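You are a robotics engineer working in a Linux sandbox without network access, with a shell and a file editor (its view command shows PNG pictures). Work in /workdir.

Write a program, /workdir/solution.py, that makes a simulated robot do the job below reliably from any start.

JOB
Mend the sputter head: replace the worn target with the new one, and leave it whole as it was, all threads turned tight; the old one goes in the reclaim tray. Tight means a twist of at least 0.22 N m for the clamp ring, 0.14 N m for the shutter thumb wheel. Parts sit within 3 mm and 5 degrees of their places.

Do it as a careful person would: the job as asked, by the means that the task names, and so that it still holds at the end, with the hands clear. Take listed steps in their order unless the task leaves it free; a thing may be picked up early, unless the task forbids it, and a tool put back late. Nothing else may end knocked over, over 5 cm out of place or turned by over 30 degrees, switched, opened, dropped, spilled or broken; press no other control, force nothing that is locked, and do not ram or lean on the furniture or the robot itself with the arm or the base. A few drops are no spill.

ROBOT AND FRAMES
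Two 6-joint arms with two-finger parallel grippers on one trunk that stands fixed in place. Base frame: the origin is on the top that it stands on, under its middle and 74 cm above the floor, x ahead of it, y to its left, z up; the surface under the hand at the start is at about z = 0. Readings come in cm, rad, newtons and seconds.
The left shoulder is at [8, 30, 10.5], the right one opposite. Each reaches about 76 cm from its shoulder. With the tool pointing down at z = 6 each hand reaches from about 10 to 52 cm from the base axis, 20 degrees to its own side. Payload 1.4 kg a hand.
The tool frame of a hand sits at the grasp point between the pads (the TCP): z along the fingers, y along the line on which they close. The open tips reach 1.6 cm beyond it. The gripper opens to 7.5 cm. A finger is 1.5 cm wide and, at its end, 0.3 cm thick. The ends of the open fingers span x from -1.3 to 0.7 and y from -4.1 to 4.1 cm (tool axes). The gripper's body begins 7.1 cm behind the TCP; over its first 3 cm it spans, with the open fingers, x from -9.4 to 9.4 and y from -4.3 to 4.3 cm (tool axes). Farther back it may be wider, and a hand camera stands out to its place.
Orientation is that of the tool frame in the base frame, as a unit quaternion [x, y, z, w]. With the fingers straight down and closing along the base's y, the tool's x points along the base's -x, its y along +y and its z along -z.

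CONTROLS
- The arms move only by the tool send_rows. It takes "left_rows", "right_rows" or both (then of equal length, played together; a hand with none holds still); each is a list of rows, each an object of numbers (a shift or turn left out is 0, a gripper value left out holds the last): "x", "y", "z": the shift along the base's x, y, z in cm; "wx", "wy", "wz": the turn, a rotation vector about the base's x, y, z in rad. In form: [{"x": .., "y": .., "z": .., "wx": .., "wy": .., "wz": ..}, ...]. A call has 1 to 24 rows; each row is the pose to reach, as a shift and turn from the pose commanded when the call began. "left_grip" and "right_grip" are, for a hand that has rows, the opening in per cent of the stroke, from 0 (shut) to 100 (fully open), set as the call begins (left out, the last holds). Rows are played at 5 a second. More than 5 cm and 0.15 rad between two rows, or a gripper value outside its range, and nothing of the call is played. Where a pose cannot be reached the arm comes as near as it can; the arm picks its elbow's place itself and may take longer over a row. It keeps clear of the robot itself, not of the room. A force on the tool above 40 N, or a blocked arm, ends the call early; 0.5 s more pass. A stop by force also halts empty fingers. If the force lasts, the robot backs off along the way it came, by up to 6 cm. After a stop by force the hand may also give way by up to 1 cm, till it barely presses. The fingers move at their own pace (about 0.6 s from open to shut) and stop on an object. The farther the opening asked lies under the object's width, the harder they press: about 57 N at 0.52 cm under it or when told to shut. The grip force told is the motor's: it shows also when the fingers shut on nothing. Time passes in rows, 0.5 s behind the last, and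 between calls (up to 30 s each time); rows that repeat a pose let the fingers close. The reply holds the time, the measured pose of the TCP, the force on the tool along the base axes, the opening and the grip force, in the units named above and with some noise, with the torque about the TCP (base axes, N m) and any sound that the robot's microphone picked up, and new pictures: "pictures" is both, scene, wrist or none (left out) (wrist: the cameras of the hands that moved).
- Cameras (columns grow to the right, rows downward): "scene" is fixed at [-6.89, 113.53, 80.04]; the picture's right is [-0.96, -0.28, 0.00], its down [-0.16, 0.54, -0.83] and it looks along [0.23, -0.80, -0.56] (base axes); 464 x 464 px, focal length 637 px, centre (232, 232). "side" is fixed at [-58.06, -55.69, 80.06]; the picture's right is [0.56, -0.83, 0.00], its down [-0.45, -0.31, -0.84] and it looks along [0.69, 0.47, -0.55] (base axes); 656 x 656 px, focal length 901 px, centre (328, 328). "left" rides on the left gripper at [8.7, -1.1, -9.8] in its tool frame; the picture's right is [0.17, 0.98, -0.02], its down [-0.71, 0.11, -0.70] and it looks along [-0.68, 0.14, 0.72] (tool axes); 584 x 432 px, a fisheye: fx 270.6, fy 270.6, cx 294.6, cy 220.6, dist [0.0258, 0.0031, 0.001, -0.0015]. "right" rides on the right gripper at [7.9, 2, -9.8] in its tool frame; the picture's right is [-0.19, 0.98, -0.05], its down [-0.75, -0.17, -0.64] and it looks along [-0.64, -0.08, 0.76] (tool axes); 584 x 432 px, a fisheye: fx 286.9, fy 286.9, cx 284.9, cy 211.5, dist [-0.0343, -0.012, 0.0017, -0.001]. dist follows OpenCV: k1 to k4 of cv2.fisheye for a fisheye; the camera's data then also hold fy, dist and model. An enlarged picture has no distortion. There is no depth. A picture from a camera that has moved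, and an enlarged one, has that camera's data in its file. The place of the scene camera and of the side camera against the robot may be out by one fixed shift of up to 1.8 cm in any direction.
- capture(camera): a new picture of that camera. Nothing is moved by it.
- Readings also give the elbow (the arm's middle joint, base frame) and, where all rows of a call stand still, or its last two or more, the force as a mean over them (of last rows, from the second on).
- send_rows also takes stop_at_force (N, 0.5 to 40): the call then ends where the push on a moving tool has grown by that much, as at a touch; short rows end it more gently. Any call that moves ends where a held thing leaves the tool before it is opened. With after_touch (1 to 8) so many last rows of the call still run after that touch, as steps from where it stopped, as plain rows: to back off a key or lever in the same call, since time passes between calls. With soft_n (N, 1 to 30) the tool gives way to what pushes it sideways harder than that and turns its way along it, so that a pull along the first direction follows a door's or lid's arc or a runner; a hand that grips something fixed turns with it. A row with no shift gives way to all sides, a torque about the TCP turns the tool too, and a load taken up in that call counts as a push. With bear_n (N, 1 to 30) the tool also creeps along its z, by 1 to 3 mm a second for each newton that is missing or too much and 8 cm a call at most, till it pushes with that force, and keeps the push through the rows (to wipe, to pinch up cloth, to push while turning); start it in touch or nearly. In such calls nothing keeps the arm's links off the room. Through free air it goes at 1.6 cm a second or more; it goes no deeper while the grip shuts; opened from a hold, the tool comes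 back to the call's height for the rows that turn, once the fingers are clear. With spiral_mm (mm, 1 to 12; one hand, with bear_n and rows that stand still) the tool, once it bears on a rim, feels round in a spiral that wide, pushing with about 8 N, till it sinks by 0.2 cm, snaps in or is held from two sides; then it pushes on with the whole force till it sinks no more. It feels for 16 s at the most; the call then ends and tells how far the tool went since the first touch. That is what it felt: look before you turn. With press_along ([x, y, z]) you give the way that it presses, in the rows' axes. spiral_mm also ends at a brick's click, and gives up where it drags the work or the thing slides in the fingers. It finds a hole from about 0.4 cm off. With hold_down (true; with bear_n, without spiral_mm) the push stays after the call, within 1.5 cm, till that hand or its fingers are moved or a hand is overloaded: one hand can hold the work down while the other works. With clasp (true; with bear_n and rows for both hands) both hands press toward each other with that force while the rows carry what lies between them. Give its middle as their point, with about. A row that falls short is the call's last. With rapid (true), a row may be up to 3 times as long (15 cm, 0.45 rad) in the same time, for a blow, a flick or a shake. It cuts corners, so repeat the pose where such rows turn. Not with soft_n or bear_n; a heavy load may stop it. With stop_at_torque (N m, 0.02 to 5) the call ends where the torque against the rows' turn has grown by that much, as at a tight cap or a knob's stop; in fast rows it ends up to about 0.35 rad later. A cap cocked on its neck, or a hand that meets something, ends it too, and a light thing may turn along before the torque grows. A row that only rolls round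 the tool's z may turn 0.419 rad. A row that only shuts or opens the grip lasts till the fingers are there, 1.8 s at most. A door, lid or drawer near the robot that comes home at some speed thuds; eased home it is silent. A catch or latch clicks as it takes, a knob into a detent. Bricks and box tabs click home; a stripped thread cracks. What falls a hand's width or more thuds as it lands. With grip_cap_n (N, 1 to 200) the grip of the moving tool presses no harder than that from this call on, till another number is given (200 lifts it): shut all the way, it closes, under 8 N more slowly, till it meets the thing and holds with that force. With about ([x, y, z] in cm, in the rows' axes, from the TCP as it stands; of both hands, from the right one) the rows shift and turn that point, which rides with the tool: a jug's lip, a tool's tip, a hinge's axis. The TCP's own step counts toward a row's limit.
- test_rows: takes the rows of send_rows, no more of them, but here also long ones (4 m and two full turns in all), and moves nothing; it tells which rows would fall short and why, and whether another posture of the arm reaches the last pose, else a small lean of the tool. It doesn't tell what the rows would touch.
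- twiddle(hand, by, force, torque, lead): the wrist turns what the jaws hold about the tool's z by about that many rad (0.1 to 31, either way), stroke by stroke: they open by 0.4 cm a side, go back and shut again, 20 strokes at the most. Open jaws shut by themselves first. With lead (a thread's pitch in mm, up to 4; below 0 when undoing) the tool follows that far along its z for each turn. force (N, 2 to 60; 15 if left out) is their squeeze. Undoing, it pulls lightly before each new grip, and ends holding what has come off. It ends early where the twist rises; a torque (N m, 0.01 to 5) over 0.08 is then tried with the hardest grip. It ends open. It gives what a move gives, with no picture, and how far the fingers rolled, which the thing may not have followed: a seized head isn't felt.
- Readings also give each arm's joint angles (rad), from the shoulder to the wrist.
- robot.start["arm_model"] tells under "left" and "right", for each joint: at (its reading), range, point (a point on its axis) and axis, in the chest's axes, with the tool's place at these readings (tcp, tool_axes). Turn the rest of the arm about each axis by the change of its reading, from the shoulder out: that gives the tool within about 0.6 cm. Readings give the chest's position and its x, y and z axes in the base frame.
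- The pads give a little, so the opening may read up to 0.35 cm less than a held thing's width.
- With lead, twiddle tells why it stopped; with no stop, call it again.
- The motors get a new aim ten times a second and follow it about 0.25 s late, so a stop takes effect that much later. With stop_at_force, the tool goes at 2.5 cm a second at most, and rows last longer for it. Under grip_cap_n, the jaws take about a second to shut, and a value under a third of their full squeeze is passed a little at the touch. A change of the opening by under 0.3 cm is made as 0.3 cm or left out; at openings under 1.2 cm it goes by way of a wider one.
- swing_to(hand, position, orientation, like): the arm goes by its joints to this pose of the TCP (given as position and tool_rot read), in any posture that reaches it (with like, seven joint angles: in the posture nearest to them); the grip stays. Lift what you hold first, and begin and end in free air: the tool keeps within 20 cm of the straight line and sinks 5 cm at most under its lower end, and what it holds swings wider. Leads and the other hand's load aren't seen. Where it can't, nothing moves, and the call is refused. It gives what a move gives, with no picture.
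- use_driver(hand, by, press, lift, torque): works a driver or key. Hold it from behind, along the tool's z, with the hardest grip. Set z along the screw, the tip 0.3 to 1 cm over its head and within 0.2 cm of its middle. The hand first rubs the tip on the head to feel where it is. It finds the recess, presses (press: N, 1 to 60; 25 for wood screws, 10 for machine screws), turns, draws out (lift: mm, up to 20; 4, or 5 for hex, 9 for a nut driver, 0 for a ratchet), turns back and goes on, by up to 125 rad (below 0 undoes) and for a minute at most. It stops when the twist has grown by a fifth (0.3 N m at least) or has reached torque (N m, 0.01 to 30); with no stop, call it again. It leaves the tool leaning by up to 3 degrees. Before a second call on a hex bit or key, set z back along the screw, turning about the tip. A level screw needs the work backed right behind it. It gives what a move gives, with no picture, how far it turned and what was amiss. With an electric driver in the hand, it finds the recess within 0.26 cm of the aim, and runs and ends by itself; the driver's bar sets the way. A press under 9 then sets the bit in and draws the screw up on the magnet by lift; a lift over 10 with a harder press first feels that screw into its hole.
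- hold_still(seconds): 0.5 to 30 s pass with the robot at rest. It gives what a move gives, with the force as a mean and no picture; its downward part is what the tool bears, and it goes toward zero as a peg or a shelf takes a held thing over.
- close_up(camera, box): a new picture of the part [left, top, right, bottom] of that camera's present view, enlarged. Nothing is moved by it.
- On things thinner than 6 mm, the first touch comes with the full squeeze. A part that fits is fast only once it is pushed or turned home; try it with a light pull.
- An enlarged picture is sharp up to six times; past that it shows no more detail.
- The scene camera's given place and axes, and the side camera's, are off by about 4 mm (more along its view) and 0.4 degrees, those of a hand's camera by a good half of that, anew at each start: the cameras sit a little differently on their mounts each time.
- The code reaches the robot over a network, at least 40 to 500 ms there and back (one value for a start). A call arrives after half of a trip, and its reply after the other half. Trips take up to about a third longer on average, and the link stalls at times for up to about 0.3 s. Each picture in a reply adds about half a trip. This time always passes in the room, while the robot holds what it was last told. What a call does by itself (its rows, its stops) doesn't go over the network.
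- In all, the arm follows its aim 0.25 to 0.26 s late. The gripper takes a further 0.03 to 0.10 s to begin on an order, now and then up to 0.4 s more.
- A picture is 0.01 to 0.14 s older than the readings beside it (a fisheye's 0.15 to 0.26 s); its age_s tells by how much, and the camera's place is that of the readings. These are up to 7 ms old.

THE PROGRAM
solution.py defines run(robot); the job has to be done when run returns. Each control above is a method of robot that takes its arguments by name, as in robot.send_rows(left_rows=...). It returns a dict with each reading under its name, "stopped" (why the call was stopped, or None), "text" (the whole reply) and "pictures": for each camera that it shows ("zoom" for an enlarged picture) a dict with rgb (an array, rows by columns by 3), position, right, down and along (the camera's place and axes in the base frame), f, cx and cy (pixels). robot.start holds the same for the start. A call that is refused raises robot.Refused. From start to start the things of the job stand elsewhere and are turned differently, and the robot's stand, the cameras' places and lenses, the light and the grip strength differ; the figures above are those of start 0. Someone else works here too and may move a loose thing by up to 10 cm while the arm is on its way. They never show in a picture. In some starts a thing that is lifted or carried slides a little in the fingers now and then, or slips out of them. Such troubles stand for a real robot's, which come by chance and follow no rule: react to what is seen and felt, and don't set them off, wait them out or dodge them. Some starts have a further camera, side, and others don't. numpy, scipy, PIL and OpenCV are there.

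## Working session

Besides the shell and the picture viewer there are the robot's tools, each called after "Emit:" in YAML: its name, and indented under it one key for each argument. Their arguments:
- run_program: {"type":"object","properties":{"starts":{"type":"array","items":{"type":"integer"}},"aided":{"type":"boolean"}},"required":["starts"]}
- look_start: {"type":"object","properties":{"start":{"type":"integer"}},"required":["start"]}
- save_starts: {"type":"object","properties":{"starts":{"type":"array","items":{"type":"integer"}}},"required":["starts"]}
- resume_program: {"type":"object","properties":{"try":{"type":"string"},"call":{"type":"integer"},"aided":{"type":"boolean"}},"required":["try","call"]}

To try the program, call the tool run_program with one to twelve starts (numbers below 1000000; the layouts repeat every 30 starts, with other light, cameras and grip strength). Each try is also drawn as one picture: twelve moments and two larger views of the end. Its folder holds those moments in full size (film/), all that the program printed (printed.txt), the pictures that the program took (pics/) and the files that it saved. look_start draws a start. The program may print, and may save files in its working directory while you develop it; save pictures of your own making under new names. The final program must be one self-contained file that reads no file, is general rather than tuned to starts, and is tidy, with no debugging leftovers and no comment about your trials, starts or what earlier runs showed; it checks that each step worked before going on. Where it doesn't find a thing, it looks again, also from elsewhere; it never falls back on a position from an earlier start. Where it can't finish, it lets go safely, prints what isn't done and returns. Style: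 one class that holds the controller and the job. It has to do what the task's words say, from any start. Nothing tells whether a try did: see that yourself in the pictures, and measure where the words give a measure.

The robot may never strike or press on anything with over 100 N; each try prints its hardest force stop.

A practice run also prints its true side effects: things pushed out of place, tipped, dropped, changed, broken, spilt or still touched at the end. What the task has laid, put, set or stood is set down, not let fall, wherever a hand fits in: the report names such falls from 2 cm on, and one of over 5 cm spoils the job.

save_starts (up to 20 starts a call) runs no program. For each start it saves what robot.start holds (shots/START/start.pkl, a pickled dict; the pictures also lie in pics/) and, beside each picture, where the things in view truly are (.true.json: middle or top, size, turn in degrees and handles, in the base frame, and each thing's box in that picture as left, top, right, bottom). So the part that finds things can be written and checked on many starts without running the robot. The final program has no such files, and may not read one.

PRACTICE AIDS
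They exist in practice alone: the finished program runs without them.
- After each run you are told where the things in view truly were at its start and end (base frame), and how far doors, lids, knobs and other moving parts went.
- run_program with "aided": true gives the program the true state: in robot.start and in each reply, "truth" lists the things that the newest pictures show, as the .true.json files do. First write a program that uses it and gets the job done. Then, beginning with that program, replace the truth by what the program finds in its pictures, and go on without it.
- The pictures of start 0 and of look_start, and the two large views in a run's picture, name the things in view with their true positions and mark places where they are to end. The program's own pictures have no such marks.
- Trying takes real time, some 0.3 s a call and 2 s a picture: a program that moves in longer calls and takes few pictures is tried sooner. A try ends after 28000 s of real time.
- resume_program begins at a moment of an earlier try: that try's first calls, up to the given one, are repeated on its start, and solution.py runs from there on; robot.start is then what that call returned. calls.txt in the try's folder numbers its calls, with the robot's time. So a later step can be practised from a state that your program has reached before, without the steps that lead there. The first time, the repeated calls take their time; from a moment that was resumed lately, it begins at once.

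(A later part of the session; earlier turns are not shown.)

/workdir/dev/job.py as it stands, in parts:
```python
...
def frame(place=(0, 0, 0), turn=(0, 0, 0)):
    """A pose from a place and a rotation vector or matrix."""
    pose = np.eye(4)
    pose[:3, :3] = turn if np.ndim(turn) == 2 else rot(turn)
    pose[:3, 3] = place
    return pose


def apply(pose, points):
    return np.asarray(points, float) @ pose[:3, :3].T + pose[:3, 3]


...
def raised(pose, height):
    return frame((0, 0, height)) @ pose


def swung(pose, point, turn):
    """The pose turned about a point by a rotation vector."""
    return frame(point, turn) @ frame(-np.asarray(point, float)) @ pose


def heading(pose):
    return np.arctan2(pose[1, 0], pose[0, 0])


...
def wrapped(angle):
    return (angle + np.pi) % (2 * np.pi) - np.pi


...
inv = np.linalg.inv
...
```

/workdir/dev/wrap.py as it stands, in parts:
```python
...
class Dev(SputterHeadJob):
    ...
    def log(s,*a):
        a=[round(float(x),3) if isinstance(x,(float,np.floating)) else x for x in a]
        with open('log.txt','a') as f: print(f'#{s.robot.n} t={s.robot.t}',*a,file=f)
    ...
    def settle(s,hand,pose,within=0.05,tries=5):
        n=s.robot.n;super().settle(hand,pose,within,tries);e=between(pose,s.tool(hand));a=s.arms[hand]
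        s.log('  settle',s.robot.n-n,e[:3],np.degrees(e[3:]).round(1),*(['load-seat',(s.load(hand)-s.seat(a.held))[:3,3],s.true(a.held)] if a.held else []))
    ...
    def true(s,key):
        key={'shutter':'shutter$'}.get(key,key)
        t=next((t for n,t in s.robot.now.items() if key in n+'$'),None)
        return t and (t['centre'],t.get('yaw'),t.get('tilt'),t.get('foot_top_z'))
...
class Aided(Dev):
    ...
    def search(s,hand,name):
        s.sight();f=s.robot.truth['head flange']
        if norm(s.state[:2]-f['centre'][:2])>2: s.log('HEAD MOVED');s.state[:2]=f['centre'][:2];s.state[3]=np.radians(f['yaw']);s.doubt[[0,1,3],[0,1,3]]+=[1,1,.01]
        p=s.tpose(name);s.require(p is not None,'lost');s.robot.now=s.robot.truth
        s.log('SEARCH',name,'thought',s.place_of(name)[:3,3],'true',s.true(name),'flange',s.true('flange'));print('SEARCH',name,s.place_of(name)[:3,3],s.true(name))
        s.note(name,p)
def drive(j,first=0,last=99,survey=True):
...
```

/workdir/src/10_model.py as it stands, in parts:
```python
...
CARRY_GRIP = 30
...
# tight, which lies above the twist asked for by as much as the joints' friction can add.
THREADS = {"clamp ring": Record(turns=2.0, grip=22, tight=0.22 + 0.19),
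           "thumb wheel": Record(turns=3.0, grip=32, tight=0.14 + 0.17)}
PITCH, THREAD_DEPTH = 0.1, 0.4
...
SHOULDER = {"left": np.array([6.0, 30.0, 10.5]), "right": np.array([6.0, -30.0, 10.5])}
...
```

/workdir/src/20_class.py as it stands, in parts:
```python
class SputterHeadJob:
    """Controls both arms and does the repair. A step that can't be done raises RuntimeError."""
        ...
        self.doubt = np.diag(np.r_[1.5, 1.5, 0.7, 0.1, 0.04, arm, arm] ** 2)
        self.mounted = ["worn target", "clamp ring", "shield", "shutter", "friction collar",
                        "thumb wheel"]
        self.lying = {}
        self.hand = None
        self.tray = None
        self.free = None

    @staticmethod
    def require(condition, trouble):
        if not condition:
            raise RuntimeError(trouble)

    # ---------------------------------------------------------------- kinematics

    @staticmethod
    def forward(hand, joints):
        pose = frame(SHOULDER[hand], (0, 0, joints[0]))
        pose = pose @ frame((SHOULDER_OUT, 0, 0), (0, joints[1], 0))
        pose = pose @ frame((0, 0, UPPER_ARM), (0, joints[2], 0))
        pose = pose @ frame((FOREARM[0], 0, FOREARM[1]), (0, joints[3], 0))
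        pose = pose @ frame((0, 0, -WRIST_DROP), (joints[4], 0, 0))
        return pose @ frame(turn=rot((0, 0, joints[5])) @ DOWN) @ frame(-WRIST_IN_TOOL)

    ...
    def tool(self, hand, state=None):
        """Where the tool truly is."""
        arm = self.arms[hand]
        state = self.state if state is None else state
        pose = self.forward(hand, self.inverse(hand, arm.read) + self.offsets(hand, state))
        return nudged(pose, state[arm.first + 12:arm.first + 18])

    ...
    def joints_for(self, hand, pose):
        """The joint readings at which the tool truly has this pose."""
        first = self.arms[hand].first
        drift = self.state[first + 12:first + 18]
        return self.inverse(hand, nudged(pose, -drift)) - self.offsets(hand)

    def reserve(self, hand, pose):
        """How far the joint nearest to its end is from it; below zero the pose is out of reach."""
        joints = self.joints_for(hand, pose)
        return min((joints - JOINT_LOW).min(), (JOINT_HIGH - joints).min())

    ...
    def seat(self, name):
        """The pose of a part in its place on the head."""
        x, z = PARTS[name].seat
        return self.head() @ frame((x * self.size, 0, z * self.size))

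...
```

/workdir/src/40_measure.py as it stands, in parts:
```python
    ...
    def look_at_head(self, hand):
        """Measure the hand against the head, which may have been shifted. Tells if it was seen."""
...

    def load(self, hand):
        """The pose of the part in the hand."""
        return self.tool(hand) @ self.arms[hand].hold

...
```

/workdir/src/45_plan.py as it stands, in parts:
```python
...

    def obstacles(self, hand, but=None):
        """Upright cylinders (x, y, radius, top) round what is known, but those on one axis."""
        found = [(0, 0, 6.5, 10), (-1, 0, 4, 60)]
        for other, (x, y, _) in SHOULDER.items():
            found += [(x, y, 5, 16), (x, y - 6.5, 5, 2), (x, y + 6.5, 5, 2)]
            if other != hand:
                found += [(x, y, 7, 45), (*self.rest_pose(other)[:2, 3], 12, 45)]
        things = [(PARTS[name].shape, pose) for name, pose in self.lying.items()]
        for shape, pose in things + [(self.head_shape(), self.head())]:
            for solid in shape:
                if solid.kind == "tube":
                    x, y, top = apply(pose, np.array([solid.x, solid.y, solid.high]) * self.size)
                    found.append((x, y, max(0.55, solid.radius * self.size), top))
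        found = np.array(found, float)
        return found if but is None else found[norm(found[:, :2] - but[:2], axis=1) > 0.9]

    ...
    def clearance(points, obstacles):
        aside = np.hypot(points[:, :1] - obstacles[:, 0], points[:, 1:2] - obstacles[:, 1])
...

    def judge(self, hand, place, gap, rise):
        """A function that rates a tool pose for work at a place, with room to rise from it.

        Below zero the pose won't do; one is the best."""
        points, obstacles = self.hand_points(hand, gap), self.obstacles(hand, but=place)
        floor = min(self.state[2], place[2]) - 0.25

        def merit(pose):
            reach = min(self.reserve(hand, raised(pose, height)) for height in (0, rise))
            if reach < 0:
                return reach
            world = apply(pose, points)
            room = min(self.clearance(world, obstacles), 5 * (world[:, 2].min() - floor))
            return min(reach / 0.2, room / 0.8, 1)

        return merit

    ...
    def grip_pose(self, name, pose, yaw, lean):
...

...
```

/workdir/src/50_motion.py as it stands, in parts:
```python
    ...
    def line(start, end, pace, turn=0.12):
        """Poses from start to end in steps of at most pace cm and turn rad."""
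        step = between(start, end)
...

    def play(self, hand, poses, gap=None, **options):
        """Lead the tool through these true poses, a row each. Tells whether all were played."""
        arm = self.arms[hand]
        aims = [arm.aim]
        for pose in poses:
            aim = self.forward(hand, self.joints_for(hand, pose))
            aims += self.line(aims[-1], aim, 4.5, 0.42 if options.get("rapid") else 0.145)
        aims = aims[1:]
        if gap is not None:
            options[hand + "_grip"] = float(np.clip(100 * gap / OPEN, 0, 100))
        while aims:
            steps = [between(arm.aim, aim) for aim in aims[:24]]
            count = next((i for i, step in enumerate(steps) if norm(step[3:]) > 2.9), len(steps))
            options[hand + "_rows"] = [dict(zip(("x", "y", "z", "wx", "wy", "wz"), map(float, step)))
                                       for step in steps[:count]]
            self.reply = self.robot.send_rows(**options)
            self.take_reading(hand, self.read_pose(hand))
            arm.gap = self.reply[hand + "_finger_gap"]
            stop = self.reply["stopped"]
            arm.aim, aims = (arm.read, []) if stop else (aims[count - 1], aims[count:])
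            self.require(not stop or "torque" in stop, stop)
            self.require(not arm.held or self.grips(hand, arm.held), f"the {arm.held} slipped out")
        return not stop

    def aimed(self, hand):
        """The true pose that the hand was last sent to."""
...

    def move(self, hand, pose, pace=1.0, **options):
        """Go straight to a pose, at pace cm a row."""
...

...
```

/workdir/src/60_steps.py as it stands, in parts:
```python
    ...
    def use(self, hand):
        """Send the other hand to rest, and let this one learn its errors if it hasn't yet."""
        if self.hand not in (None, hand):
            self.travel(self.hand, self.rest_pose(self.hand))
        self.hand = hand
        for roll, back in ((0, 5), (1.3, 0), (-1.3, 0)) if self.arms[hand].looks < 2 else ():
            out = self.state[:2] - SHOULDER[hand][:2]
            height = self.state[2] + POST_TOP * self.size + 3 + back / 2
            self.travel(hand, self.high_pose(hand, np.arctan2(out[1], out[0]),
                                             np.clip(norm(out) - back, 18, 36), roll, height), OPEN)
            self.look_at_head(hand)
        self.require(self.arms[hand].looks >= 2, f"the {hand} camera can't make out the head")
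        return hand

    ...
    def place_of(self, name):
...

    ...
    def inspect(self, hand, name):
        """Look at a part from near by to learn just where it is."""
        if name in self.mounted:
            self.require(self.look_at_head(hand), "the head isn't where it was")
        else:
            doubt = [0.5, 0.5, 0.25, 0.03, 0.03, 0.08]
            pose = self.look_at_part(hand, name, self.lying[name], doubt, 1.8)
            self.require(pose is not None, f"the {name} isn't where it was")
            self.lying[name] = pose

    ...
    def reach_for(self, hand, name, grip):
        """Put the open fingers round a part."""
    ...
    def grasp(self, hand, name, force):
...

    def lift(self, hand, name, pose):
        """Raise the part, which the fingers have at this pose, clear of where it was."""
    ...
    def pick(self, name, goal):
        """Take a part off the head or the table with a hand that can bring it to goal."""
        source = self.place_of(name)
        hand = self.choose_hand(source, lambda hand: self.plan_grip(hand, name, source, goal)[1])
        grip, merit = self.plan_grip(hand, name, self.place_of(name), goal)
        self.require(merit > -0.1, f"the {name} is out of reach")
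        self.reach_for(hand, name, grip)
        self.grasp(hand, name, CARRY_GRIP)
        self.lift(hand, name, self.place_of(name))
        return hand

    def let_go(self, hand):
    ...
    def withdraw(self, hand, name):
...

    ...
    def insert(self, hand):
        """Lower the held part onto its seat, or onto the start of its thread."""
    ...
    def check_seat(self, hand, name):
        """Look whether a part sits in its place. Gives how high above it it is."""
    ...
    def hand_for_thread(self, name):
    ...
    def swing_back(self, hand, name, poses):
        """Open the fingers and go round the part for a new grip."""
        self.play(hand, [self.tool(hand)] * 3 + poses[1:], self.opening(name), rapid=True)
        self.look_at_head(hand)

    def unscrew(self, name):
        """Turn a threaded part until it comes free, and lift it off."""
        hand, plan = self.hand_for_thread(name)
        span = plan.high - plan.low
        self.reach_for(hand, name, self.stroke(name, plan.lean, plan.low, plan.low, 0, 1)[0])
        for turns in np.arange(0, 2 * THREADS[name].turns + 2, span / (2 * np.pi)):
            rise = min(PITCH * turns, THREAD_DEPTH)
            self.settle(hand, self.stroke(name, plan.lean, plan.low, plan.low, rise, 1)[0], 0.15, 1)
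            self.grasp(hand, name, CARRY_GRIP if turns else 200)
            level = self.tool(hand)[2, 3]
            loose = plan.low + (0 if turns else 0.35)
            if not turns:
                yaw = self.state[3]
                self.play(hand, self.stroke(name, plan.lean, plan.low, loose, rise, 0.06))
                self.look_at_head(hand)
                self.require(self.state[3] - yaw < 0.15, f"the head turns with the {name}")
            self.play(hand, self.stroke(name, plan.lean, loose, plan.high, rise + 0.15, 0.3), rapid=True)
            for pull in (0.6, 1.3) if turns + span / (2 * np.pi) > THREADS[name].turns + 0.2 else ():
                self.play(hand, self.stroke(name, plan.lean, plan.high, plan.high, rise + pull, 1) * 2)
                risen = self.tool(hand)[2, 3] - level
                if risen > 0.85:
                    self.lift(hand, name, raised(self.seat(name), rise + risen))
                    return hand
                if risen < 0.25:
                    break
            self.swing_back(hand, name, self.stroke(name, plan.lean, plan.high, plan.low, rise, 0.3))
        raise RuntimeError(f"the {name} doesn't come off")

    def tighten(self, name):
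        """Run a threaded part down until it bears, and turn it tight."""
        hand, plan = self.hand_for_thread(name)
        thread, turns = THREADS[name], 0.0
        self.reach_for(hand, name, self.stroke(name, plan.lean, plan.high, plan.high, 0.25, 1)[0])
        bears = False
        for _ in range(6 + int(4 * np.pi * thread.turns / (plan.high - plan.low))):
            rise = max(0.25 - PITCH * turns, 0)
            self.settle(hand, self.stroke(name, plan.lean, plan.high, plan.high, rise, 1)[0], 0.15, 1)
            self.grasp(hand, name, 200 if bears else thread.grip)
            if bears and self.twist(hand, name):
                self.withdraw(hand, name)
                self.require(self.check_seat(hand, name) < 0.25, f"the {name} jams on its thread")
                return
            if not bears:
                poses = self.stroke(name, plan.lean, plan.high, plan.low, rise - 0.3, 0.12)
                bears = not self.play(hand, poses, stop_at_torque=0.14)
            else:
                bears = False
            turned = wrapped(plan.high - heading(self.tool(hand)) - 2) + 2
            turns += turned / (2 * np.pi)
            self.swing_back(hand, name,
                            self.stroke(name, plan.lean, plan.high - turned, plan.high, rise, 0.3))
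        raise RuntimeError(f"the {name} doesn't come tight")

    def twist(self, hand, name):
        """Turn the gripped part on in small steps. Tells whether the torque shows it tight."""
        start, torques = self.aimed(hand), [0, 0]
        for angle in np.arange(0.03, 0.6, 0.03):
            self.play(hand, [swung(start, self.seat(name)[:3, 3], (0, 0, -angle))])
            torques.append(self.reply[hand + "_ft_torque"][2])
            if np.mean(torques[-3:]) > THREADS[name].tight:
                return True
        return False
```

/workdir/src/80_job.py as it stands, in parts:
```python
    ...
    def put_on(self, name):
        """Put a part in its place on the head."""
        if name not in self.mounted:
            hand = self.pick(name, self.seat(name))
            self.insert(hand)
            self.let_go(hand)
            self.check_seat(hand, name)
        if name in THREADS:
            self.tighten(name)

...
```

View /workdir/v/a.jpg

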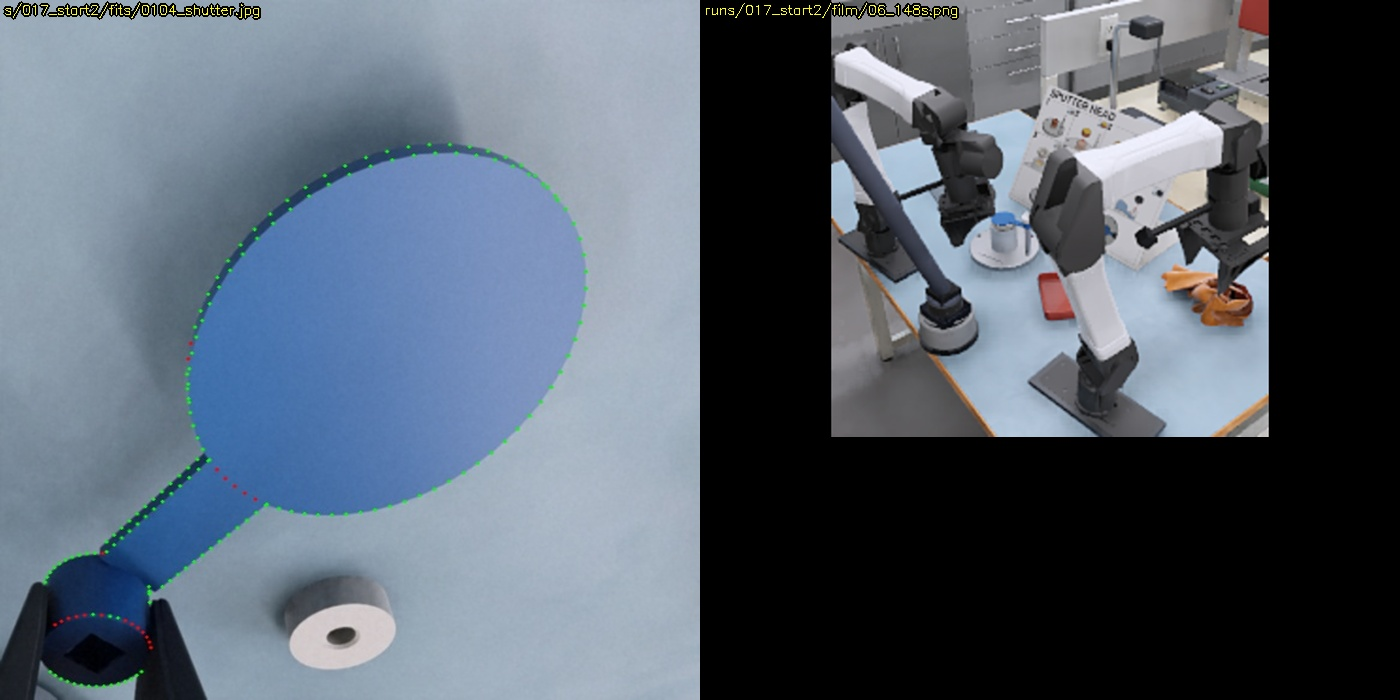

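```bash
cd /workdir && cat > dev/ed.py <<'E'
def edit(path,*pairs):
    p='/workdir/src/'+path if not path.startswith('/') else path
    s=open(p).read()
    for a,b in zip(pairs[::2],pairs[1::2]):
        assert s.count(a)==1,(s.count(a),a)
        s=s.replace(a,b)
    open(p,'w').write(s)
def method(path,name,text):
    """replace a whole method"""
    import re
    p='/workdir/src/'+path;s=open(p).read()
    m=re.search(r'(    @\w+\n)?    def '+name+r'\(.*?(?=\n    def |\n    @|\n    # ---|\Z)',s,re.S)
    s=s[:m.start()]+text.strip('\n')+'\n'+s[m.end():] if text else s[:m.start()]+s[m.end()+1:]
    if not s.endswith('\n\n'): s=s.rstrip('\n')+'\n\n'
    open(p,'w').write(s)
E
python3 - <<'E'
import sys;sys.path.insert(0,'dev')
from ed import *
edit('45_plan.py','''        floor = min(self.state[2], place[2]) - 0.25
''','''        base = self.base_of(hand) + (0, 0, 0.8, 0.8)
        floor = min(self.state[2], place[2]) - 0.25
''','''            room = min(self.clearance(world, obstacles), 5 * (world[:, 2].min() - floor))
''','''            room = min(self.clearance(world, obstacles), 5 * (world[:, 2].min() - floor),
                       self.clearance(apply(self.reading_for(hand, pose), points), base))
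''','''            found += [(x, y, 5, 16), (x, y - 6.5, 5, 2), (x, y + 6.5, 5, 2)]
''','''            found += list(self.base_of(other))
''','''    def obstacles(self''','''    @staticmethod
    def base_of(hand):
        x, y, _ = SHOULDER[hand]
        return np.array([(x, y, 5, 16), (x, y - 6.5, 5, 2), (x, y + 6.5, 5, 2)])

    def obstacles(self''')
edit('20_class.py','''    def reserve(self''','''    def reading_for(self, hand, pose):
        return self.forward(hand, self.joints_for(hand, pose))

    def reserve(self''')
edit('50_motion.py','''            aim = self.forward(hand, self.joints_for(hand, pose))
            aims += self.line(aims[-1], aim, 4.5, 0.42 if options.get("rapid") else 0.145)
''','''            aims += self.line(aims[-1], self.reading_for(hand, pose), 4.5,
                              0.42 if options.get("rapid") else 0.145)
''','''            stop = self.reply["stopped"]
''','''            stop = self.reply["stopped"]
            if "out of reach" in self.reply["text"]:
                stop = f"the {hand} arm fell short"
''')
edit('10_model.py','''grip=22, tight''','''grip=18, tight''','''grip=32, tight''','''grip=28, tight''')
edit('40_measure.py','''    def load(self''','''    def watch_head(self, hand):
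        self.require(self.look_at_head(hand), "the head isn't where it was")

    def load(self''')
edit('60_steps.py','''            self.require(self.look_at_head(hand), "the head isn't where it was")
        else:''','''            self.watch_head(hand)
        else:''','''            self.require(self.look_at_head(hand), "the head isn't where it was")
''','''            self.watch_head(hand)
''','''rapid=True)
        self.look_at_head(hand)
''','''rapid=True)
        self.watch_head(hand)
''','''                self.look_at_head(hand)
                self.require(self.state[3]''','''                self.watch_head(hand)
                self.require(self.state[3]''',
'''        self.grasp(hand, name, CARRY_GRIP)
        self.lift(hand, name, self.place_of(name))
        return hand
''','''        pushed_on = name == "shield" and name in self.mounted
        self.grasp(hand, name, 200 if pushed_on else CARRY_GRIP)
        hold = inv(self.tool(hand)) @ self.place_of(name)
        if pushed_on:
            self.strain(hand, 1, "pop")
        self.lift(hand, name, self.tool(hand) @ hold)
        return hand

    def strain(self, hand, way, sound):
        """Pull (way 1) or push (-1) harder and harder. Tells whether a push fit gave this sound."""
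        start = self.tool(hand)
        for lead in np.arange(0.4, 5, 0.4):
            self.play(hand, [raised(start, way * lead)], grip_cap_n=200)
            if sound in self.reply["text"]:
                return True
            if -way * self.reply[hand + "_wrist_force"][2] > 30 or (self.tool(hand) - start)[2, 3] > 1:
                break
        return False
''')
method('60_steps.py','tighten','''
    def tighten(self, name):
        """Run a threaded part down, trying before each stroke whether it bears and turns tight."""
        hand, plan = self.hand_for_thread(name)
        thread, turns = THREADS[name], 0.0

        def yaw():
            return plan.high - 2 + wrapped(heading(self.tool(hand)) - plan.high + 2)

        self.reach_for(hand, name, self.round_part(name, plan.lean, plan.high, 0.25))
        for _ in range(4 + int(4 * np.pi * thread.turns / (plan.high - plan.low))):
            rise = max(0.25 - PITCH * turns, 0)
            self.settle(hand, self.round_part(name, plan.lean, plan.high, rise), 0.15, 1)
            self.grasp(hand, name, 200)
            if self.twist(hand, name):
                self.withdraw(hand, name)
                self.require(self.check_seat(hand, name) < 0.25, f"the {name} jams on its thread")
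                return
            self.play(hand, self.stroke(name, plan.lean, yaw(), plan.low, rise - 0.3, 0.2),
                      grip_cap_n=thread.grip, stop_at_torque=0.22, rapid=True)
            turns += (plan.high - yaw()) / (2 * np.pi)
            self.swing_back(hand, name, self.stroke(name, plan.lean, yaw(), plan.high, rise, 0.3))
        raise RuntimeError(f"the {name} doesn't come tight")
''')
method('60_steps.py','twist','''
    def twist(self, hand, name):
        """Turn the gripped part on in small steps while it resists. Tells whether it is tight."""
        start, torques = self.aimed(hand), [0, 0]
        for angle in np.arange(0.05, 0.66, 0.04):
            self.play(hand, [swung(start, self.seat(name)[:3, 3], (0, 0, -angle))])
            torques.append(self.reply[hand + "_ft_torque"][2])
            if np.mean(torques[-3:]) > THREADS[name].tight:
                return True
            if angle > 0.15 and max(torques[-2:]) < 0.17:
                break
        return False
''')
method('60_steps.py','stroke','''
    def round_part(self, name, lean, yaw, rise):
        """The tool pose that grips a threaded part which is so high above its seat."""
        return self.grip_pose(name, raised(frame(self.seat(name)[:3, 3]), rise), yaw, lean)

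    def stroke(self, name, lean, start, end, rise, pace):
        yaws = np.linspace(start, end, int(np.ceil(abs(end - start) / pace)) + 1)
        return [self.round_part(name, lean, yaw, rise) for yaw in yaws]
''')
edit('60_steps.py','self.stroke(name, plan.lean, plan.low, plan.low, 0, 1)[0]','self.round_part(name, plan.lean, plan.low, 0)',
'self.stroke(name, plan.lean, plan.low, plan.low, rise, 1)[0]','self.round_part(name, plan.lean, plan.low, rise)',
'self.stroke(name, plan.lean, plan.high, plan.high, rise + pull, 1) * 2','[self.round_part(name, plan.lean, plan.high, rise + pull)] * 2')
edit('80_job.py','''            self.insert(hand)
''','''            self.insert(hand)
            if name == "shield":
                self.strain(hand, -1, "click")
                self.move(hand, self.tool(hand))
''')
E
cat >> dev/wrap.py <<'E'
def _strain(s,hand,way,sound):
    n=s.robot.n;r=SputterHeadJob.strain(s,hand,way,sound);s.log('strain',sound,r,s.robot.n-n,'steps',s.true('shield'),s.true('flange'));return r
Dev.strain=_strain
def overtorque(j):
    name='thumb wheel';hand,plan=j.hand_for_thread(name)
    j.reach_for(hand,name,j.round_part(name,plan.lean,plan.high-1,0));j.grasp(hand,name,200);S=j.aimed(hand)
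    for a in np.arange(0.05,0.7,0.04):
        j.play(hand,[swung(S,j.seat(name)[:3,3],(0,0,-a))]);j.log('over',a,j.reply[hand+'_ft_torque'][2],j.true(name)[1],j.true('flange')[1],j.true('shutter'),'crack' in j.reply['text'])
    j.withdraw(hand,name)
E
dev/build.sh
cat > solution.py <<'E'
import sys; sys.path.insert(0,'/workdir/dev')
from wrap import *
def run(robot):
    j=Aided(robot);drive(j)
    if len(j.mounted)==6 and 'new target' in j.mounted: overtorque(j)
E
python3 -c "
import sys;sys.path.insert(0,'dev');import wrap"; free -m
```

```text
               total        used        free      shared  buff/cache   available
Mem:            3984         359        3337          13         508        3624
Swap:              0           0           0
```

Emit:
run_program:
  starts: [1,2,3,10,14,21,26,29]
  aided: true

```text
start 1: the program ran to its end; ended at 799 s after 526 calls; force stops 0; side effects: the hand isn't clear of spu nut; picture: runs/019_start1/film.png
truly, at the start (base frame, cm): head flange middle [15.7, 9.9, 5.9], turned -57.0 degrees; new target middle [9.5, 44.2, 0.7], turned 138.0 degrees; aperture ring middle [15.7, 9.9, 6.9], turned -57.0 degrees; shutter middle [17.0, 7.8, 8.9], turned -57.0 degrees; friction collar middle [19.2, 4.5, 10.3], turned -57.0 degrees; cathode shield middle [15.7, 9.9, 3.8], turned -57.0 degrees; shutter thumb wheel middle [19.2, 4.5, 11.5], turned -57.0 degrees; spu scrap top [21.7, -13.5, -0.3], turned -63.0 degrees; leaflet middle [36.9, 31.2, 12.3], turned -70.0 degrees; orange duster middle [50.0, -17.4, 1.4], its own corners [[48.4, -15.9, -0.6], [51.9, -26.2, -0.4], [43.1, -13.3, 0.5], [49.1, -6.9, -0.6]], 18% lying open; reclaim tray middle [21.7, -13.5, 0.5], turned -63.0 degrees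; spares board middle [10.9, 44.5, -0.3], turned -115.0 degrees; jar lid middle [73.1, 18.2, 8.2], turned 59.0 degrees
truly, at the end (base frame, cm): head flange middle [15.7, 9.9, 5.9], turned -58.0 degrees; new target middle [15.8, 9.9, 4.9], turned 47.0 degrees; aperture ring middle [15.7, 9.9, 6.9], turned -63.0 degrees; shutter middle [17.0, 7.9, 9.0], turned -58.0 degrees; friction collar middle [19.1, 4.5, 10.3], turned -52.0 degrees; clamp ring middle [15.7, 9.9, 4.8], turned -12.0 degrees; cathode shield middle [15.7, 9.9, 3.8], turned -63.0 degrees; shutter thumb wheel middle [19.2, 4.5, 11.5], turned 152.0 degrees; worn target middle [21.9, -13.4, 0.4], turned -68.0 degrees; spu scrap top [21.7, -13.5, -0.3], turned -63.0 degrees; reclaim tray middle [21.7, -13.5, 0.5], turned -63.0 degrees; leaflet middle [36.9, 31.2, 12.3], turned -70.0 degrees; orange duster middle [50.0, -17.4, 1.4], its own corners [[48.4, -15.9, -0.6], [51.9, -26.2, -0.4], [43.1, -13.3, 0.5], [49.1, -6.9, -0.6]], 18% lying open; spares board middle [10.9, 44.5, -0.3], turned -115.0 degrees
Trying again: the left arm fell short.
at 197
SEARCH new target [ 9.5 44.2  0.1] ([9.5, 44.2, 0.7], 138.0, 0, [0.1, 1.4])
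DONE 770.5

start 2: the program ran to its end; ended at 872 s after 519 calls; force stops 0; side effects: the hand isn't clear of spu nut; picture: runs/019_start2/film.png
truly, at the start (base frame, cm): head flange middle [24.4, 10.7, 5.4], turned -78.0 degrees; new target middle [33.9, 37.1, 0.5], turned -32.0 degrees; aperture ring middle [24.4, 10.7, 6.4], turned -78.0 degrees; shutter middle [24.9, 8.5, 8.4], turned -78.0 degrees; friction collar middle [25.7, 4.8, 9.7], turned -78.0 degrees; cathode shield middle [24.4, 10.7, 3.4], turned -78.0 degrees; shutter thumb wheel middle [25.7, 4.7, 10.9], turned -78.0 degrees; spu scrap top [21.3, -9.4, -0.5], turned -129.0 degrees; orange duster middle [40.6, -30.2, 1.2], its own corners [[39.8, -28.1, -0.8], [38.6, -39.0, -0.6], [36.0, -23.6, 0.2], [44.1, -20.3, -0.8]], 18% lying open; spares board middle [32.1, 38.8, -0.5], turned -110.0 degrees; leaflet middle [48.1, 5.1, 11.9], turned -93.0 degrees; reclaim tray middle [21.3, -9.4, 0.3], turned -129.0 degrees; jar lid middle [75.1, -12.6, 8.0], turned -31.0 degrees; sample jar middle [75.1, -12.6, 3.8], turned -31.0 degrees
truly, at the end (base frame, cm): head flange middle [24.4, 10.7, 5.4], turned -78.0 degrees; new target middle [24.5, 10.7, 4.5], turned -119.0 degrees; aperture ring middle [24.5, 10.7, 6.4], turned -74.0 degrees; shutter middle [25.0, 8.5, 8.4], turned -79.0 degrees; friction collar middle [25.7, 4.7, 9.7], turned -86.0 degrees; clamp ring middle [24.4, 10.7, 4.4], turned -117.0 degrees; cathode shield middle [24.4, 10.7, 3.4], turned -76.0 degrees; shutter thumb wheel middle [25.7, 4.7, 10.9], turned -124.0 degrees; worn target middle [21.3, -9.1, 0.1], turned -79.0 degrees; spu scrap top [21.3, -9.4, -0.5], turned -129.0 degrees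; reclaim tray middle [21.3, -9.4, 0.3], turned -129.0 degrees; leaflet middle [48.1, 5.1, 11.9], turned -93.0 degrees; orange duster middle [40.6, -30.2, 1.2], its own corners [[39.8, -28.1, -0.8], [38.6, -39.0, -0.6], [36.0, -23.6, 0.2], [44.1, -20.3, -0.8]], 18% lying open; spares board middle [32.1, 38.9, -0.5], turned -110.0 degrees
DONE 840.9

start 3: the program ran to its end; ended at 777 s after 544 calls; force stops 0; side effects: the hand isn't clear of spu nut; picture: runs/019_start3/film.png
truly, at the start (base frame, cm): head flange middle [17.5, 10.9, 5.9], turned -162.0 degrees; new target middle [19.9, 41.2, 0.6], turned -19.0 degrees; aperture ring middle [17.5, 10.9, 7.1], turned -162.0 degrees; shutter middle [15.1, 10.1, 9.2], turned -162.0 degrees; friction collar middle [11.2, 8.9, 10.6], turned -162.0 degrees; cathode shield middle [17.5, 10.9, 3.8], turned -162.0 degrees; shutter thumb wheel middle [11.1, 8.9, 11.9], turned -162.0 degrees; spu scrap top [16.8, -18.1, -0.5], turned -64.0 degrees; orange duster middle [44.9, -27.8, 1.2], its own corners [[43.6, -26.0, -0.8], [45.3, -36.8, -0.6], [38.8, -22.6, 0.3], [45.8, -17.3, -0.8]], 18% lying open; leaflet middle [49.8, 13.8, 11.6], turned -89.0 degrees; spares board middle [23.1, 36.6, -0.5], turned -89.0 degrees; reclaim tray middle [16.8, -18.1, 0.3], turned -64.0 degrees; code reader book-in key middle [76.1, 20.3, 2.0], slid to -0.0 (shut 0.0, open 0.3); jar lid middle [71.8, 4.3, 7.3], turned 73.0 degrees; sample jar middle [71.8, 4.3, 3.4], turned 73.0 degrees
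truly, at the end (base frame, cm): head flange middle [17.4, 10.9, 5.9], turned -163.0 degrees; new target middle [17.5, 11.0, 5.0], turned -138.0 degrees; aperture ring middle [17.4, 10.9, 7.1], turned -165.0 degrees; shutter middle [15.1, 10.1, 9.2], turned -163.0 degrees; friction collar middle [11.1, 9.0, 10.6], turned -161.0 degrees; clamp ring middle [17.4, 10.9, 4.9], turned 107.0 degrees; cathode shield middle [17.4, 10.9, 3.8], turned -165.0 degrees; shutter thumb wheel middle [11.1, 8.9, 11.9], turned 25.0 degrees; worn target middle [17.0, -17.9, 0.2], turned 116.0 degrees; spu scrap top [16.8, -18.1, -0.5], turned -64.0 degrees; reclaim tray middle [16.8, -18.1, 0.3], turned -64.0 degrees; orange duster middle [44.9, -27.8, 1.2], its own corners [[43.6, -26.0, -0.8], [45.3, -36.8, -0.6], [38.8, -22.6, 0.3], [45.8, -17.3, -0.8]], 18% lying open; spares board middle [23.1, 36.6, -0.5], turned -90.0 degrees; leaflet middle [49.8, 13.8, 11.6], turned -89.0 degrees
truly, parts that move: code reader book-in key slides from 0 (shut) to 3 (open) mm: -0 at the start, -0 to -0 on the way, -0 at the end
DONE 749.8

start 10: the program ran to its end; ended at 932 s after 524 calls; force stops 0; side effects: the hand isn't clear of spu nut; picture: runs/019_start10/film.png
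truly, at the start (base frame, cm): head flange middle [20.0, -3.0, 5.8], turned -72.0 degrees; new target middle [13.9, 19.3, 0.3], turned 136.0 degrees; aperture ring middle [20.0, -3.0, 6.8], turned -72.0 degrees; shutter middle [20.7, -5.2, 8.7], turned -72.0 degrees; friction collar middle [21.8, -8.7, 10.0], turned -72.0 degrees; cathode shield middle [20.0, -3.0, 3.8], turned -72.0 degrees; shutter thumb wheel middle [21.8, -8.8, 11.1], turned -72.0 degrees; spu scrap top [26.8, -40.8, 0.0], turned -109.0 degrees; reclaim tray middle [26.8, -40.8, 0.8], turned -109.0 degrees; leaflet middle [44.3, -9.3, 12.1], turned -80.0 degrees; orange duster middle [52.8, -45.2, 1.7], its own corners [[51.2, -43.6, -0.2], [54.7, -54.0, -0.1], [45.9, -41.1, 0.8], [51.9, -34.7, -0.3]], 18% lying open; spares board middle [17.2, 11.7, 0.0], turned -53.0 degrees; code reader cord middle [78.0, 43.2, 6.6]; code reader plug middle [77.8, 45.4, 19.6], turned 13.0 degrees; code reader book-in key middle [75.3, 7.6, 2.6], slid to -0.0 (shut 0.0, open 0.3)
truly, at the end (base frame, cm): head flange middle [20.0, -3.1, 5.8], turned -73.0 degrees; new target middle [19.9, -3.0, 4.9], turned 82.0 degrees; aperture ring middle [20.0, -3.0, 6.8], turned -79.0 degrees; shutter middle [20.7, -5.2, 8.7], turned -73.0 degrees; friction collar middle [21.7, -8.8, 10.0], turned -81.0 degrees; clamp ring middle [20.0, -3.1, 4.8], turned -89.0 degrees; cathode shield middle [20.0, -3.1, 3.8], turned -80.0 degrees; shutter thumb wheel middle [21.8, -8.8, 11.1], turned -68.0 degrees; worn target middle [26.8, -40.4, 0.7], turned -169.0 degrees; spu scrap top [26.8, -40.8, 0.0], turned -109.0 degrees; leaflet middle [44.3, -9.3, 12.1], turned -80.0 degrees; spares board middle [17.2, 11.7, 0.0],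 turned -53.0 degrees; reclaim tray middle [26.8, -40.8, 0.8], turned -109.0 degrees
truly, parts that move: code reader book-in key slides from 0 (shut) to 3 (open) mm: -0 at the start, -0 to -0 on the way, -0 at the end
DONE 894.5

start 14: the program ran to its end; ended at 392 s after 236 calls; force stops 0; side effects: the hand isn't clear of spu worn; picture: runs/019_start14/film.png
truly, at the start (base frame, cm): head flange middle [36.6, -25.9, 5.2], turned -78.0 degrees; new target middle [12.9, -9.4, 0.5], turned 124.0 degrees; aperture ring middle [36.6, -25.9, 6.2], turned -78.0 degrees; shutter middle [37.1, -28.1, 8.1], turned -78.0 degrees; friction collar middle [37.8, -31.7, 9.4], turned -78.0 degrees; cathode shield middle [36.6, -25.9, 3.3], turned -78.0 degrees; shutter thumb wheel middle [37.8, -31.8, 10.6], turned -78.0 degrees; spu scrap top [58.9, -32.9, -0.5], turned -1.0 degrees; code reader book-in key middle [58.1, 31.0, 2.0], slid to -0.0 (shut 0.0, open 0.3); reclaim tray middle [58.9, -32.9, 0.3], turned -1.0 degrees; code reader book-out key middle [62.3, 37.7, 2.0], slid to -0.0 (shut 0.0, open 0.3); code reader cord middle [34.8, 58.0, 6.1]; leaflet middle [38.4, 1.1, 11.9], turned -26.0 degrees; spares board middle [11.5, -4.7, -0.5], turned -5.0 degrees; tag cassette middle [77.0, 43.9, 0.8], turned 58.0 degrees; orange duster middle [79.5, -22.2, 1.2], its own corners [[77.3, -22.2, -0.8], [87.1, -27.1, -0.6], [71.7, -24.2, 0.3], [71.4, -15.4, -0.8]], 18% lying open
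truly, at the end (base frame, cm): head flange middle [36.6, -25.9, 5.2], turned -77.0 degrees; new target middle [12.9, -9.4, 0.5], turned 124.0 degrees; aperture ring middle [22.2, -23.8, 4.9], turned -84.0 degrees; shutter middle [25.0, -36.1, -0.1], turned -71.0 degrees; friction collar middle [22.2, -15.8, -0.5], turned -35.0 degrees; clamp ring middle [36.5, -25.9, 4.6], turned 56.0 degrees; cathode shield middle [22.2, -23.7, 1.9], turned -84.0 degrees; shutter thumb wheel middle [28.2, -11.8, -0.2], turned 15.0 degrees; worn target middle [36.6, -25.9, 4.4], turned -77.0 degrees; spu scrap top [58.9, -32.9, -0.5], turned -1.0 degrees; reclaim tray middle [58.9, -32.9, 0.3], turned -1.0 degrees; leaflet middle [38.4, 1.1, 11.9], turned -26.0 degrees; spares board middle [11.5, -4.7, -0.5], turned -5.0 degrees; code reader book-in key middle [58.1, 31.0, 2.0], slid to -0.0 (shut 0.0, open 0.3); code reader book-out key middle [62.3, 37.7, 2.0], slid to -0.0 (shut 0.0, open 0.3); orange duster middle [79.5, -22.2, 1.2], its own corners [[77.3, -22.2, -0.8], [87.1, -27.1, -0.6], [71.7, -24.2, 0.3], [71.4, -15.4, -0.8]], 18% lying open
truly, parts that move: code reader book-in key slides from 0 (shut) to 3 (open) mm: -0 at the start, -0 to -0 on the way, -0 at the end; code reader book-out key slides from 0 (shut) to 3 (open) mm: -0 at the start, -0 to -0 on the way, -0 at the end
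Trying again: the clamp ring doesn't come off.
Traceback (most recent call last):
  File "/workdir/dev/wrap.py", line 165, in drive
    j.persist(step,name)
    ~~~~~~~~~^^^^^^^^^^^
  File "/workdir/dev/job.py", line 1268, in persist
    self.recover(name)
    ~~~~~~~~~~~~^^^^^^
  File "/workdir/dev/wrap.py", line 170, in _recover
    s.log('RECOVER',name,s.last_trouble);s.checkpoint('recover '+name);print('at',s.robot.n);SputterHeadJob.recover(s,name)
                         ^^^^^^^^^^^^^^
AttributeError: 'Aided' object has no attribute 'last_trouble'

start 21: the program ran to its end; ended at 336 s after 205 calls; force stops 0; side effects: none; picture: runs/019_start21/film.png
truly, at the start (base frame, cm): head flange middle [22.9, 12.0, 6.2], turned -37.0 degrees; new target middle [11.4, 41.6, 0.7], turned -160.0 degrees; aperture ring middle [22.9, 12.0, 7.3], turned -37.0 degrees; shutter middle [24.9, 10.6, 9.4], turned -37.0 degrees; friction collar middle [28.1, 8.2, 10.8], turned -37.0 degrees; cathode shield middle [22.9, 12.0, 4.1], turned -37.0 degrees; shutter thumb wheel middle [28.1, 8.1, 12.0], turned -37.0 degrees; spu scrap top [31.4, -5.3, 0.0], turned -109.0 degrees; leaflet middle [43.5, 23.9, 12.4], turned -80.0 degrees; orange duster middle [49.7, -20.2, 1.7], its own corners [[48.2, -18.6, -0.3], [51.2, -29.1, -0.1], [43.0, -15.8, 0.8], [49.3, -9.7, -0.3]], 18% lying open; spares board middle [17.9, 43.7, 0.0], turned -94.0 degrees; reclaim tray middle [31.4, -5.3, 0.8], turned -109.0 degrees; jar lid middle [70.7, 12.1, 8.7], turned 1.0 degrees
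truly, at the end (base frame, cm): head flange middle [22.9, 12.0, 6.2], turned -37.0 degrees; new target middle [11.4, 41.6, 0.7], turned -160.0 degrees; aperture ring middle [17.9, -3.5, 5.8], turned -60.0 degrees; shutter middle [21.7, 30.9, 0.4], turned 16.0 degrees; friction collar middle [27.6, 26.3, 0.1], turned 0.0 degrees; clamp ring middle [29.5, 50.0, 0.7], turned -124.0 degrees; cathode shield middle [17.9, -3.5, 2.6], turned -60.0 degrees; shutter thumb wheel middle [11.9, 2.6, 0.3], turned -17.0 degrees; worn target middle [31.7, -5.1, 0.7], turned -43.0 degrees; spu scrap top [31.4, -5.3, 0.0], turned -109.0 degrees; spares board middle [17.9, 43.7, 0.0], turned -94.0 degrees; leaflet middle [43.5, 23.9, 12.4], turned -80.0 degrees; orange duster middle [49.7, -20.2, 1.7], its own corners [[48.2, -18.6, -0.3], [51.2, -29.1, -0.1], [43.0, -15.8, 0.8], [49.3, -9.7, -0.3]], 18% lying open; reclaim tray middle [31.4, -5.3, 0.8], turned -109.0 degrees
Trying again: the left arm fell short.
at 202
FAILED the left arm fell short 205

start 26: the program ran to its end; ended at 385 s after 215 calls; force stops 0; side effects: none; picture: runs/019_start26/film.png
truly, at the start (base frame, cm): head flange middle [16.1, 2.2, 5.6], turned -85.0 degrees; new target middle [15.3, 29.0, 0.2], turned 10.0 degrees; aperture ring middle [16.1, 2.2, 6.5], turned -85.0 degrees; shutter middle [16.3, 0.0, 8.4], turned -85.0 degrees; friction collar middle [16.6, -3.6, 9.6], turned -85.0 degrees; cathode shield middle [16.1, 2.2, 3.7], turned -85.0 degrees; shutter thumb wheel middle [16.6, -3.6, 10.7], turned -85.0 degrees; spu scrap top [28.8, -12.0, 0.0], turned -59.0 degrees; orange duster middle [51.2, -25.8, 1.7], its own corners [[49.6, -24.2, -0.3], [53.0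, -34.6, -0.1], [44.3, -21.6, 0.8], [50.3, -15.3, -0.3]], 18% lying open; leaflet middle [43.2, 19.7, 12.9], turned -78.0 degrees; spares board middle [19.5, 40.3, 0.0], turned -77.0 degrees; reclaim tray middle [28.8, -12.0, 0.8], turned -59.0 degrees
truly, at the end (base frame, cm): head flange middle [16.1, 2.2, 5.6], turned -85.0 degrees; new target middle [15.3, 29.0, 0.2], turned 10.0 degrees; aperture ring middle [23.4, 29.5, 5.2], turned 15.0 degrees; shutter middle [19.6, 19.7, 0.4], turned -95.0 degrees; friction collar middle [27.3, 10.2, 0.0], turned -59.0 degrees; clamp ring middle [29.0, 2.2, 0.6], turned 12.0 degrees; cathode shield middle [23.4, 29.5, 2.3], turned 15.0 degrees; shutter thumb wheel middle [25.3, 16.0, 0.3], turned -151.0 degrees; worn target middle [29.1, -12.3, 0.6], turned -70.0 degrees; spu scrap top [28.8, -12.0, 0.0], turned -59.0 degrees; leaflet middle [43.2, 19.7, 12.9], turned -78.0 degrees; spares board middle [19.5, 40.3, 0.0], turned -77.0 degrees; reclaim tray middle [28.8, -12.0, 0.8], turned -59.0 degrees; orange duster middle [51.2, -25.8, 1.7], its own corners [[49.6, -24.2, -0.3], [53.0, -34.6, -0.1], [44.3, -21.6, 0.8], [50.3, -15.3, -0.3]], 18% lying open
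Trying again: the left arm fell short.
at 204
SEARCH new target [15.3 29.  -0.4] ([15.3, 29.0, 0.2], 10.0, 0, [-0.4, 0.8])
Trying again: the left arm fell short.
at 212
FAILED the left arm fell short 215

start 29: the program ran to its end; ended at 465 s after 244 calls; force stops 0; side effects: the hand isn't clear of spu target; picture: runs/019_start29/film.png
truly, at the start (base frame, cm): head flange middle [23.9, 12.6, 5.9], turned -120.0 degrees; new target middle [36.8, 45.4, 0.4], turned 32.0 degrees; aperture ring middle [23.9, 12.6, 7.0], turned -120.0 degrees; shutter middle [22.7, 10.5, 9.0], turned -120.0 degrees; friction collar middle [20.7, 7.0, 10.5], turned -120.0 degrees; cathode shield middle [23.9, 12.6, 3.8], turned -120.0 degrees; shutter thumb wheel middle [20.7, 6.9, 11.7], turned -120.0 degrees; spu scrap top [16.4, -15.2, -0.4], turned -130.0 degrees; orange duster middle [39.2, -26.8, 1.3], its own corners [[38.3, -24.8, -0.7], [37.6, -35.7, -0.5], [34.4, -20.4, 0.4], [42.3, -16.7, -0.7]], 18% lying open; spares board middle [29.4, 45.9, -0.4], turned 128.0 degrees; leaflet middle [47.8, 8.2, 11.5], turned -84.0 degrees; reclaim tray middle [16.4, -15.2, 0.4], turned -130.0 degrees; jar lid middle [71.0, -10.7, 7.6], turned -19.0 degrees
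truly, at the end (base frame, cm): head flange middle [23.9, 12.6, 5.9], turned -120.0 degrees; new target middle [36.8, 45.4, 0.4], turned 32.0 degrees; aperture ring middle [35.6, 33.8, 5.5], turned -13.0 degrees; shutter middle [23.7, 33.1, 0.1], turned -20.0 degrees; friction collar middle [11.8, 2.4, -0.3], turned -136.0 degrees; clamp ring middle [20.0, -1.2, 0.3], turned -76.0 degrees; cathode shield middle [35.6, 33.8, 2.3], turned -13.0 degrees; shutter thumb wheel middle [29.6, 26.0, 0.0], turned -20.0 degrees; worn target middle [17.0, -15.0, 0.3], turned -153.0 degrees; spu scrap top [16.4, -15.2, -0.4], turned -130.0 degrees; spares board middle [29.4, 45.9, -0.4], turned 128.0 degrees; orange duster middle [39.2, -26.8, 1.3], its own corners [[38.3, -24.8, -0.7], [37.6, -35.7, -0.5], [34.4, -20.4, 0.4], [42.3, -16.7, -0.7]], 18% lying open; reclaim tray middle [16.4, -15.2, 0.4], turned -130.0 degrees; leaflet middle [47.8, 8.2, 11.5], turned -84.0 degrees
Trying again: the new target isn't where it was.
at 199
SEARCH new target [36.8 45.4 -0.9] ([36.8, 45.4, 0.4], 32.0, 21, [-0.9, 1.8])
Trying again: the new target isn't where it was.
at 208
SEARCH new target [36.96 44.97 -0.87] ([36.8, 45.4, 0.4], 32.0, 21, [-0.9, 1.8])
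Trying again: the new target isn't where it was.
at 217
SEARCH new target [36.96 44.97 -0.87] ([36.8, 45.4, 0.4], 32.0, 21, [-0.9, 1.8])
Trying again: the new target isn't where it was.
at 226
SEARCH new target [36.96 44.97 -0.87] ([36.8, 45.4, 0.4], 32.0, 21, [-0.9, 1.8])
Trying again: the new target isn't where it was.
at 235
SEARCH new target [36.96 44.97 -0.87] ([36.8, 45.4, 0.4], 32.0, 21, [-0.9, 1.8])
FAILED the new target isn't where it was 244
```

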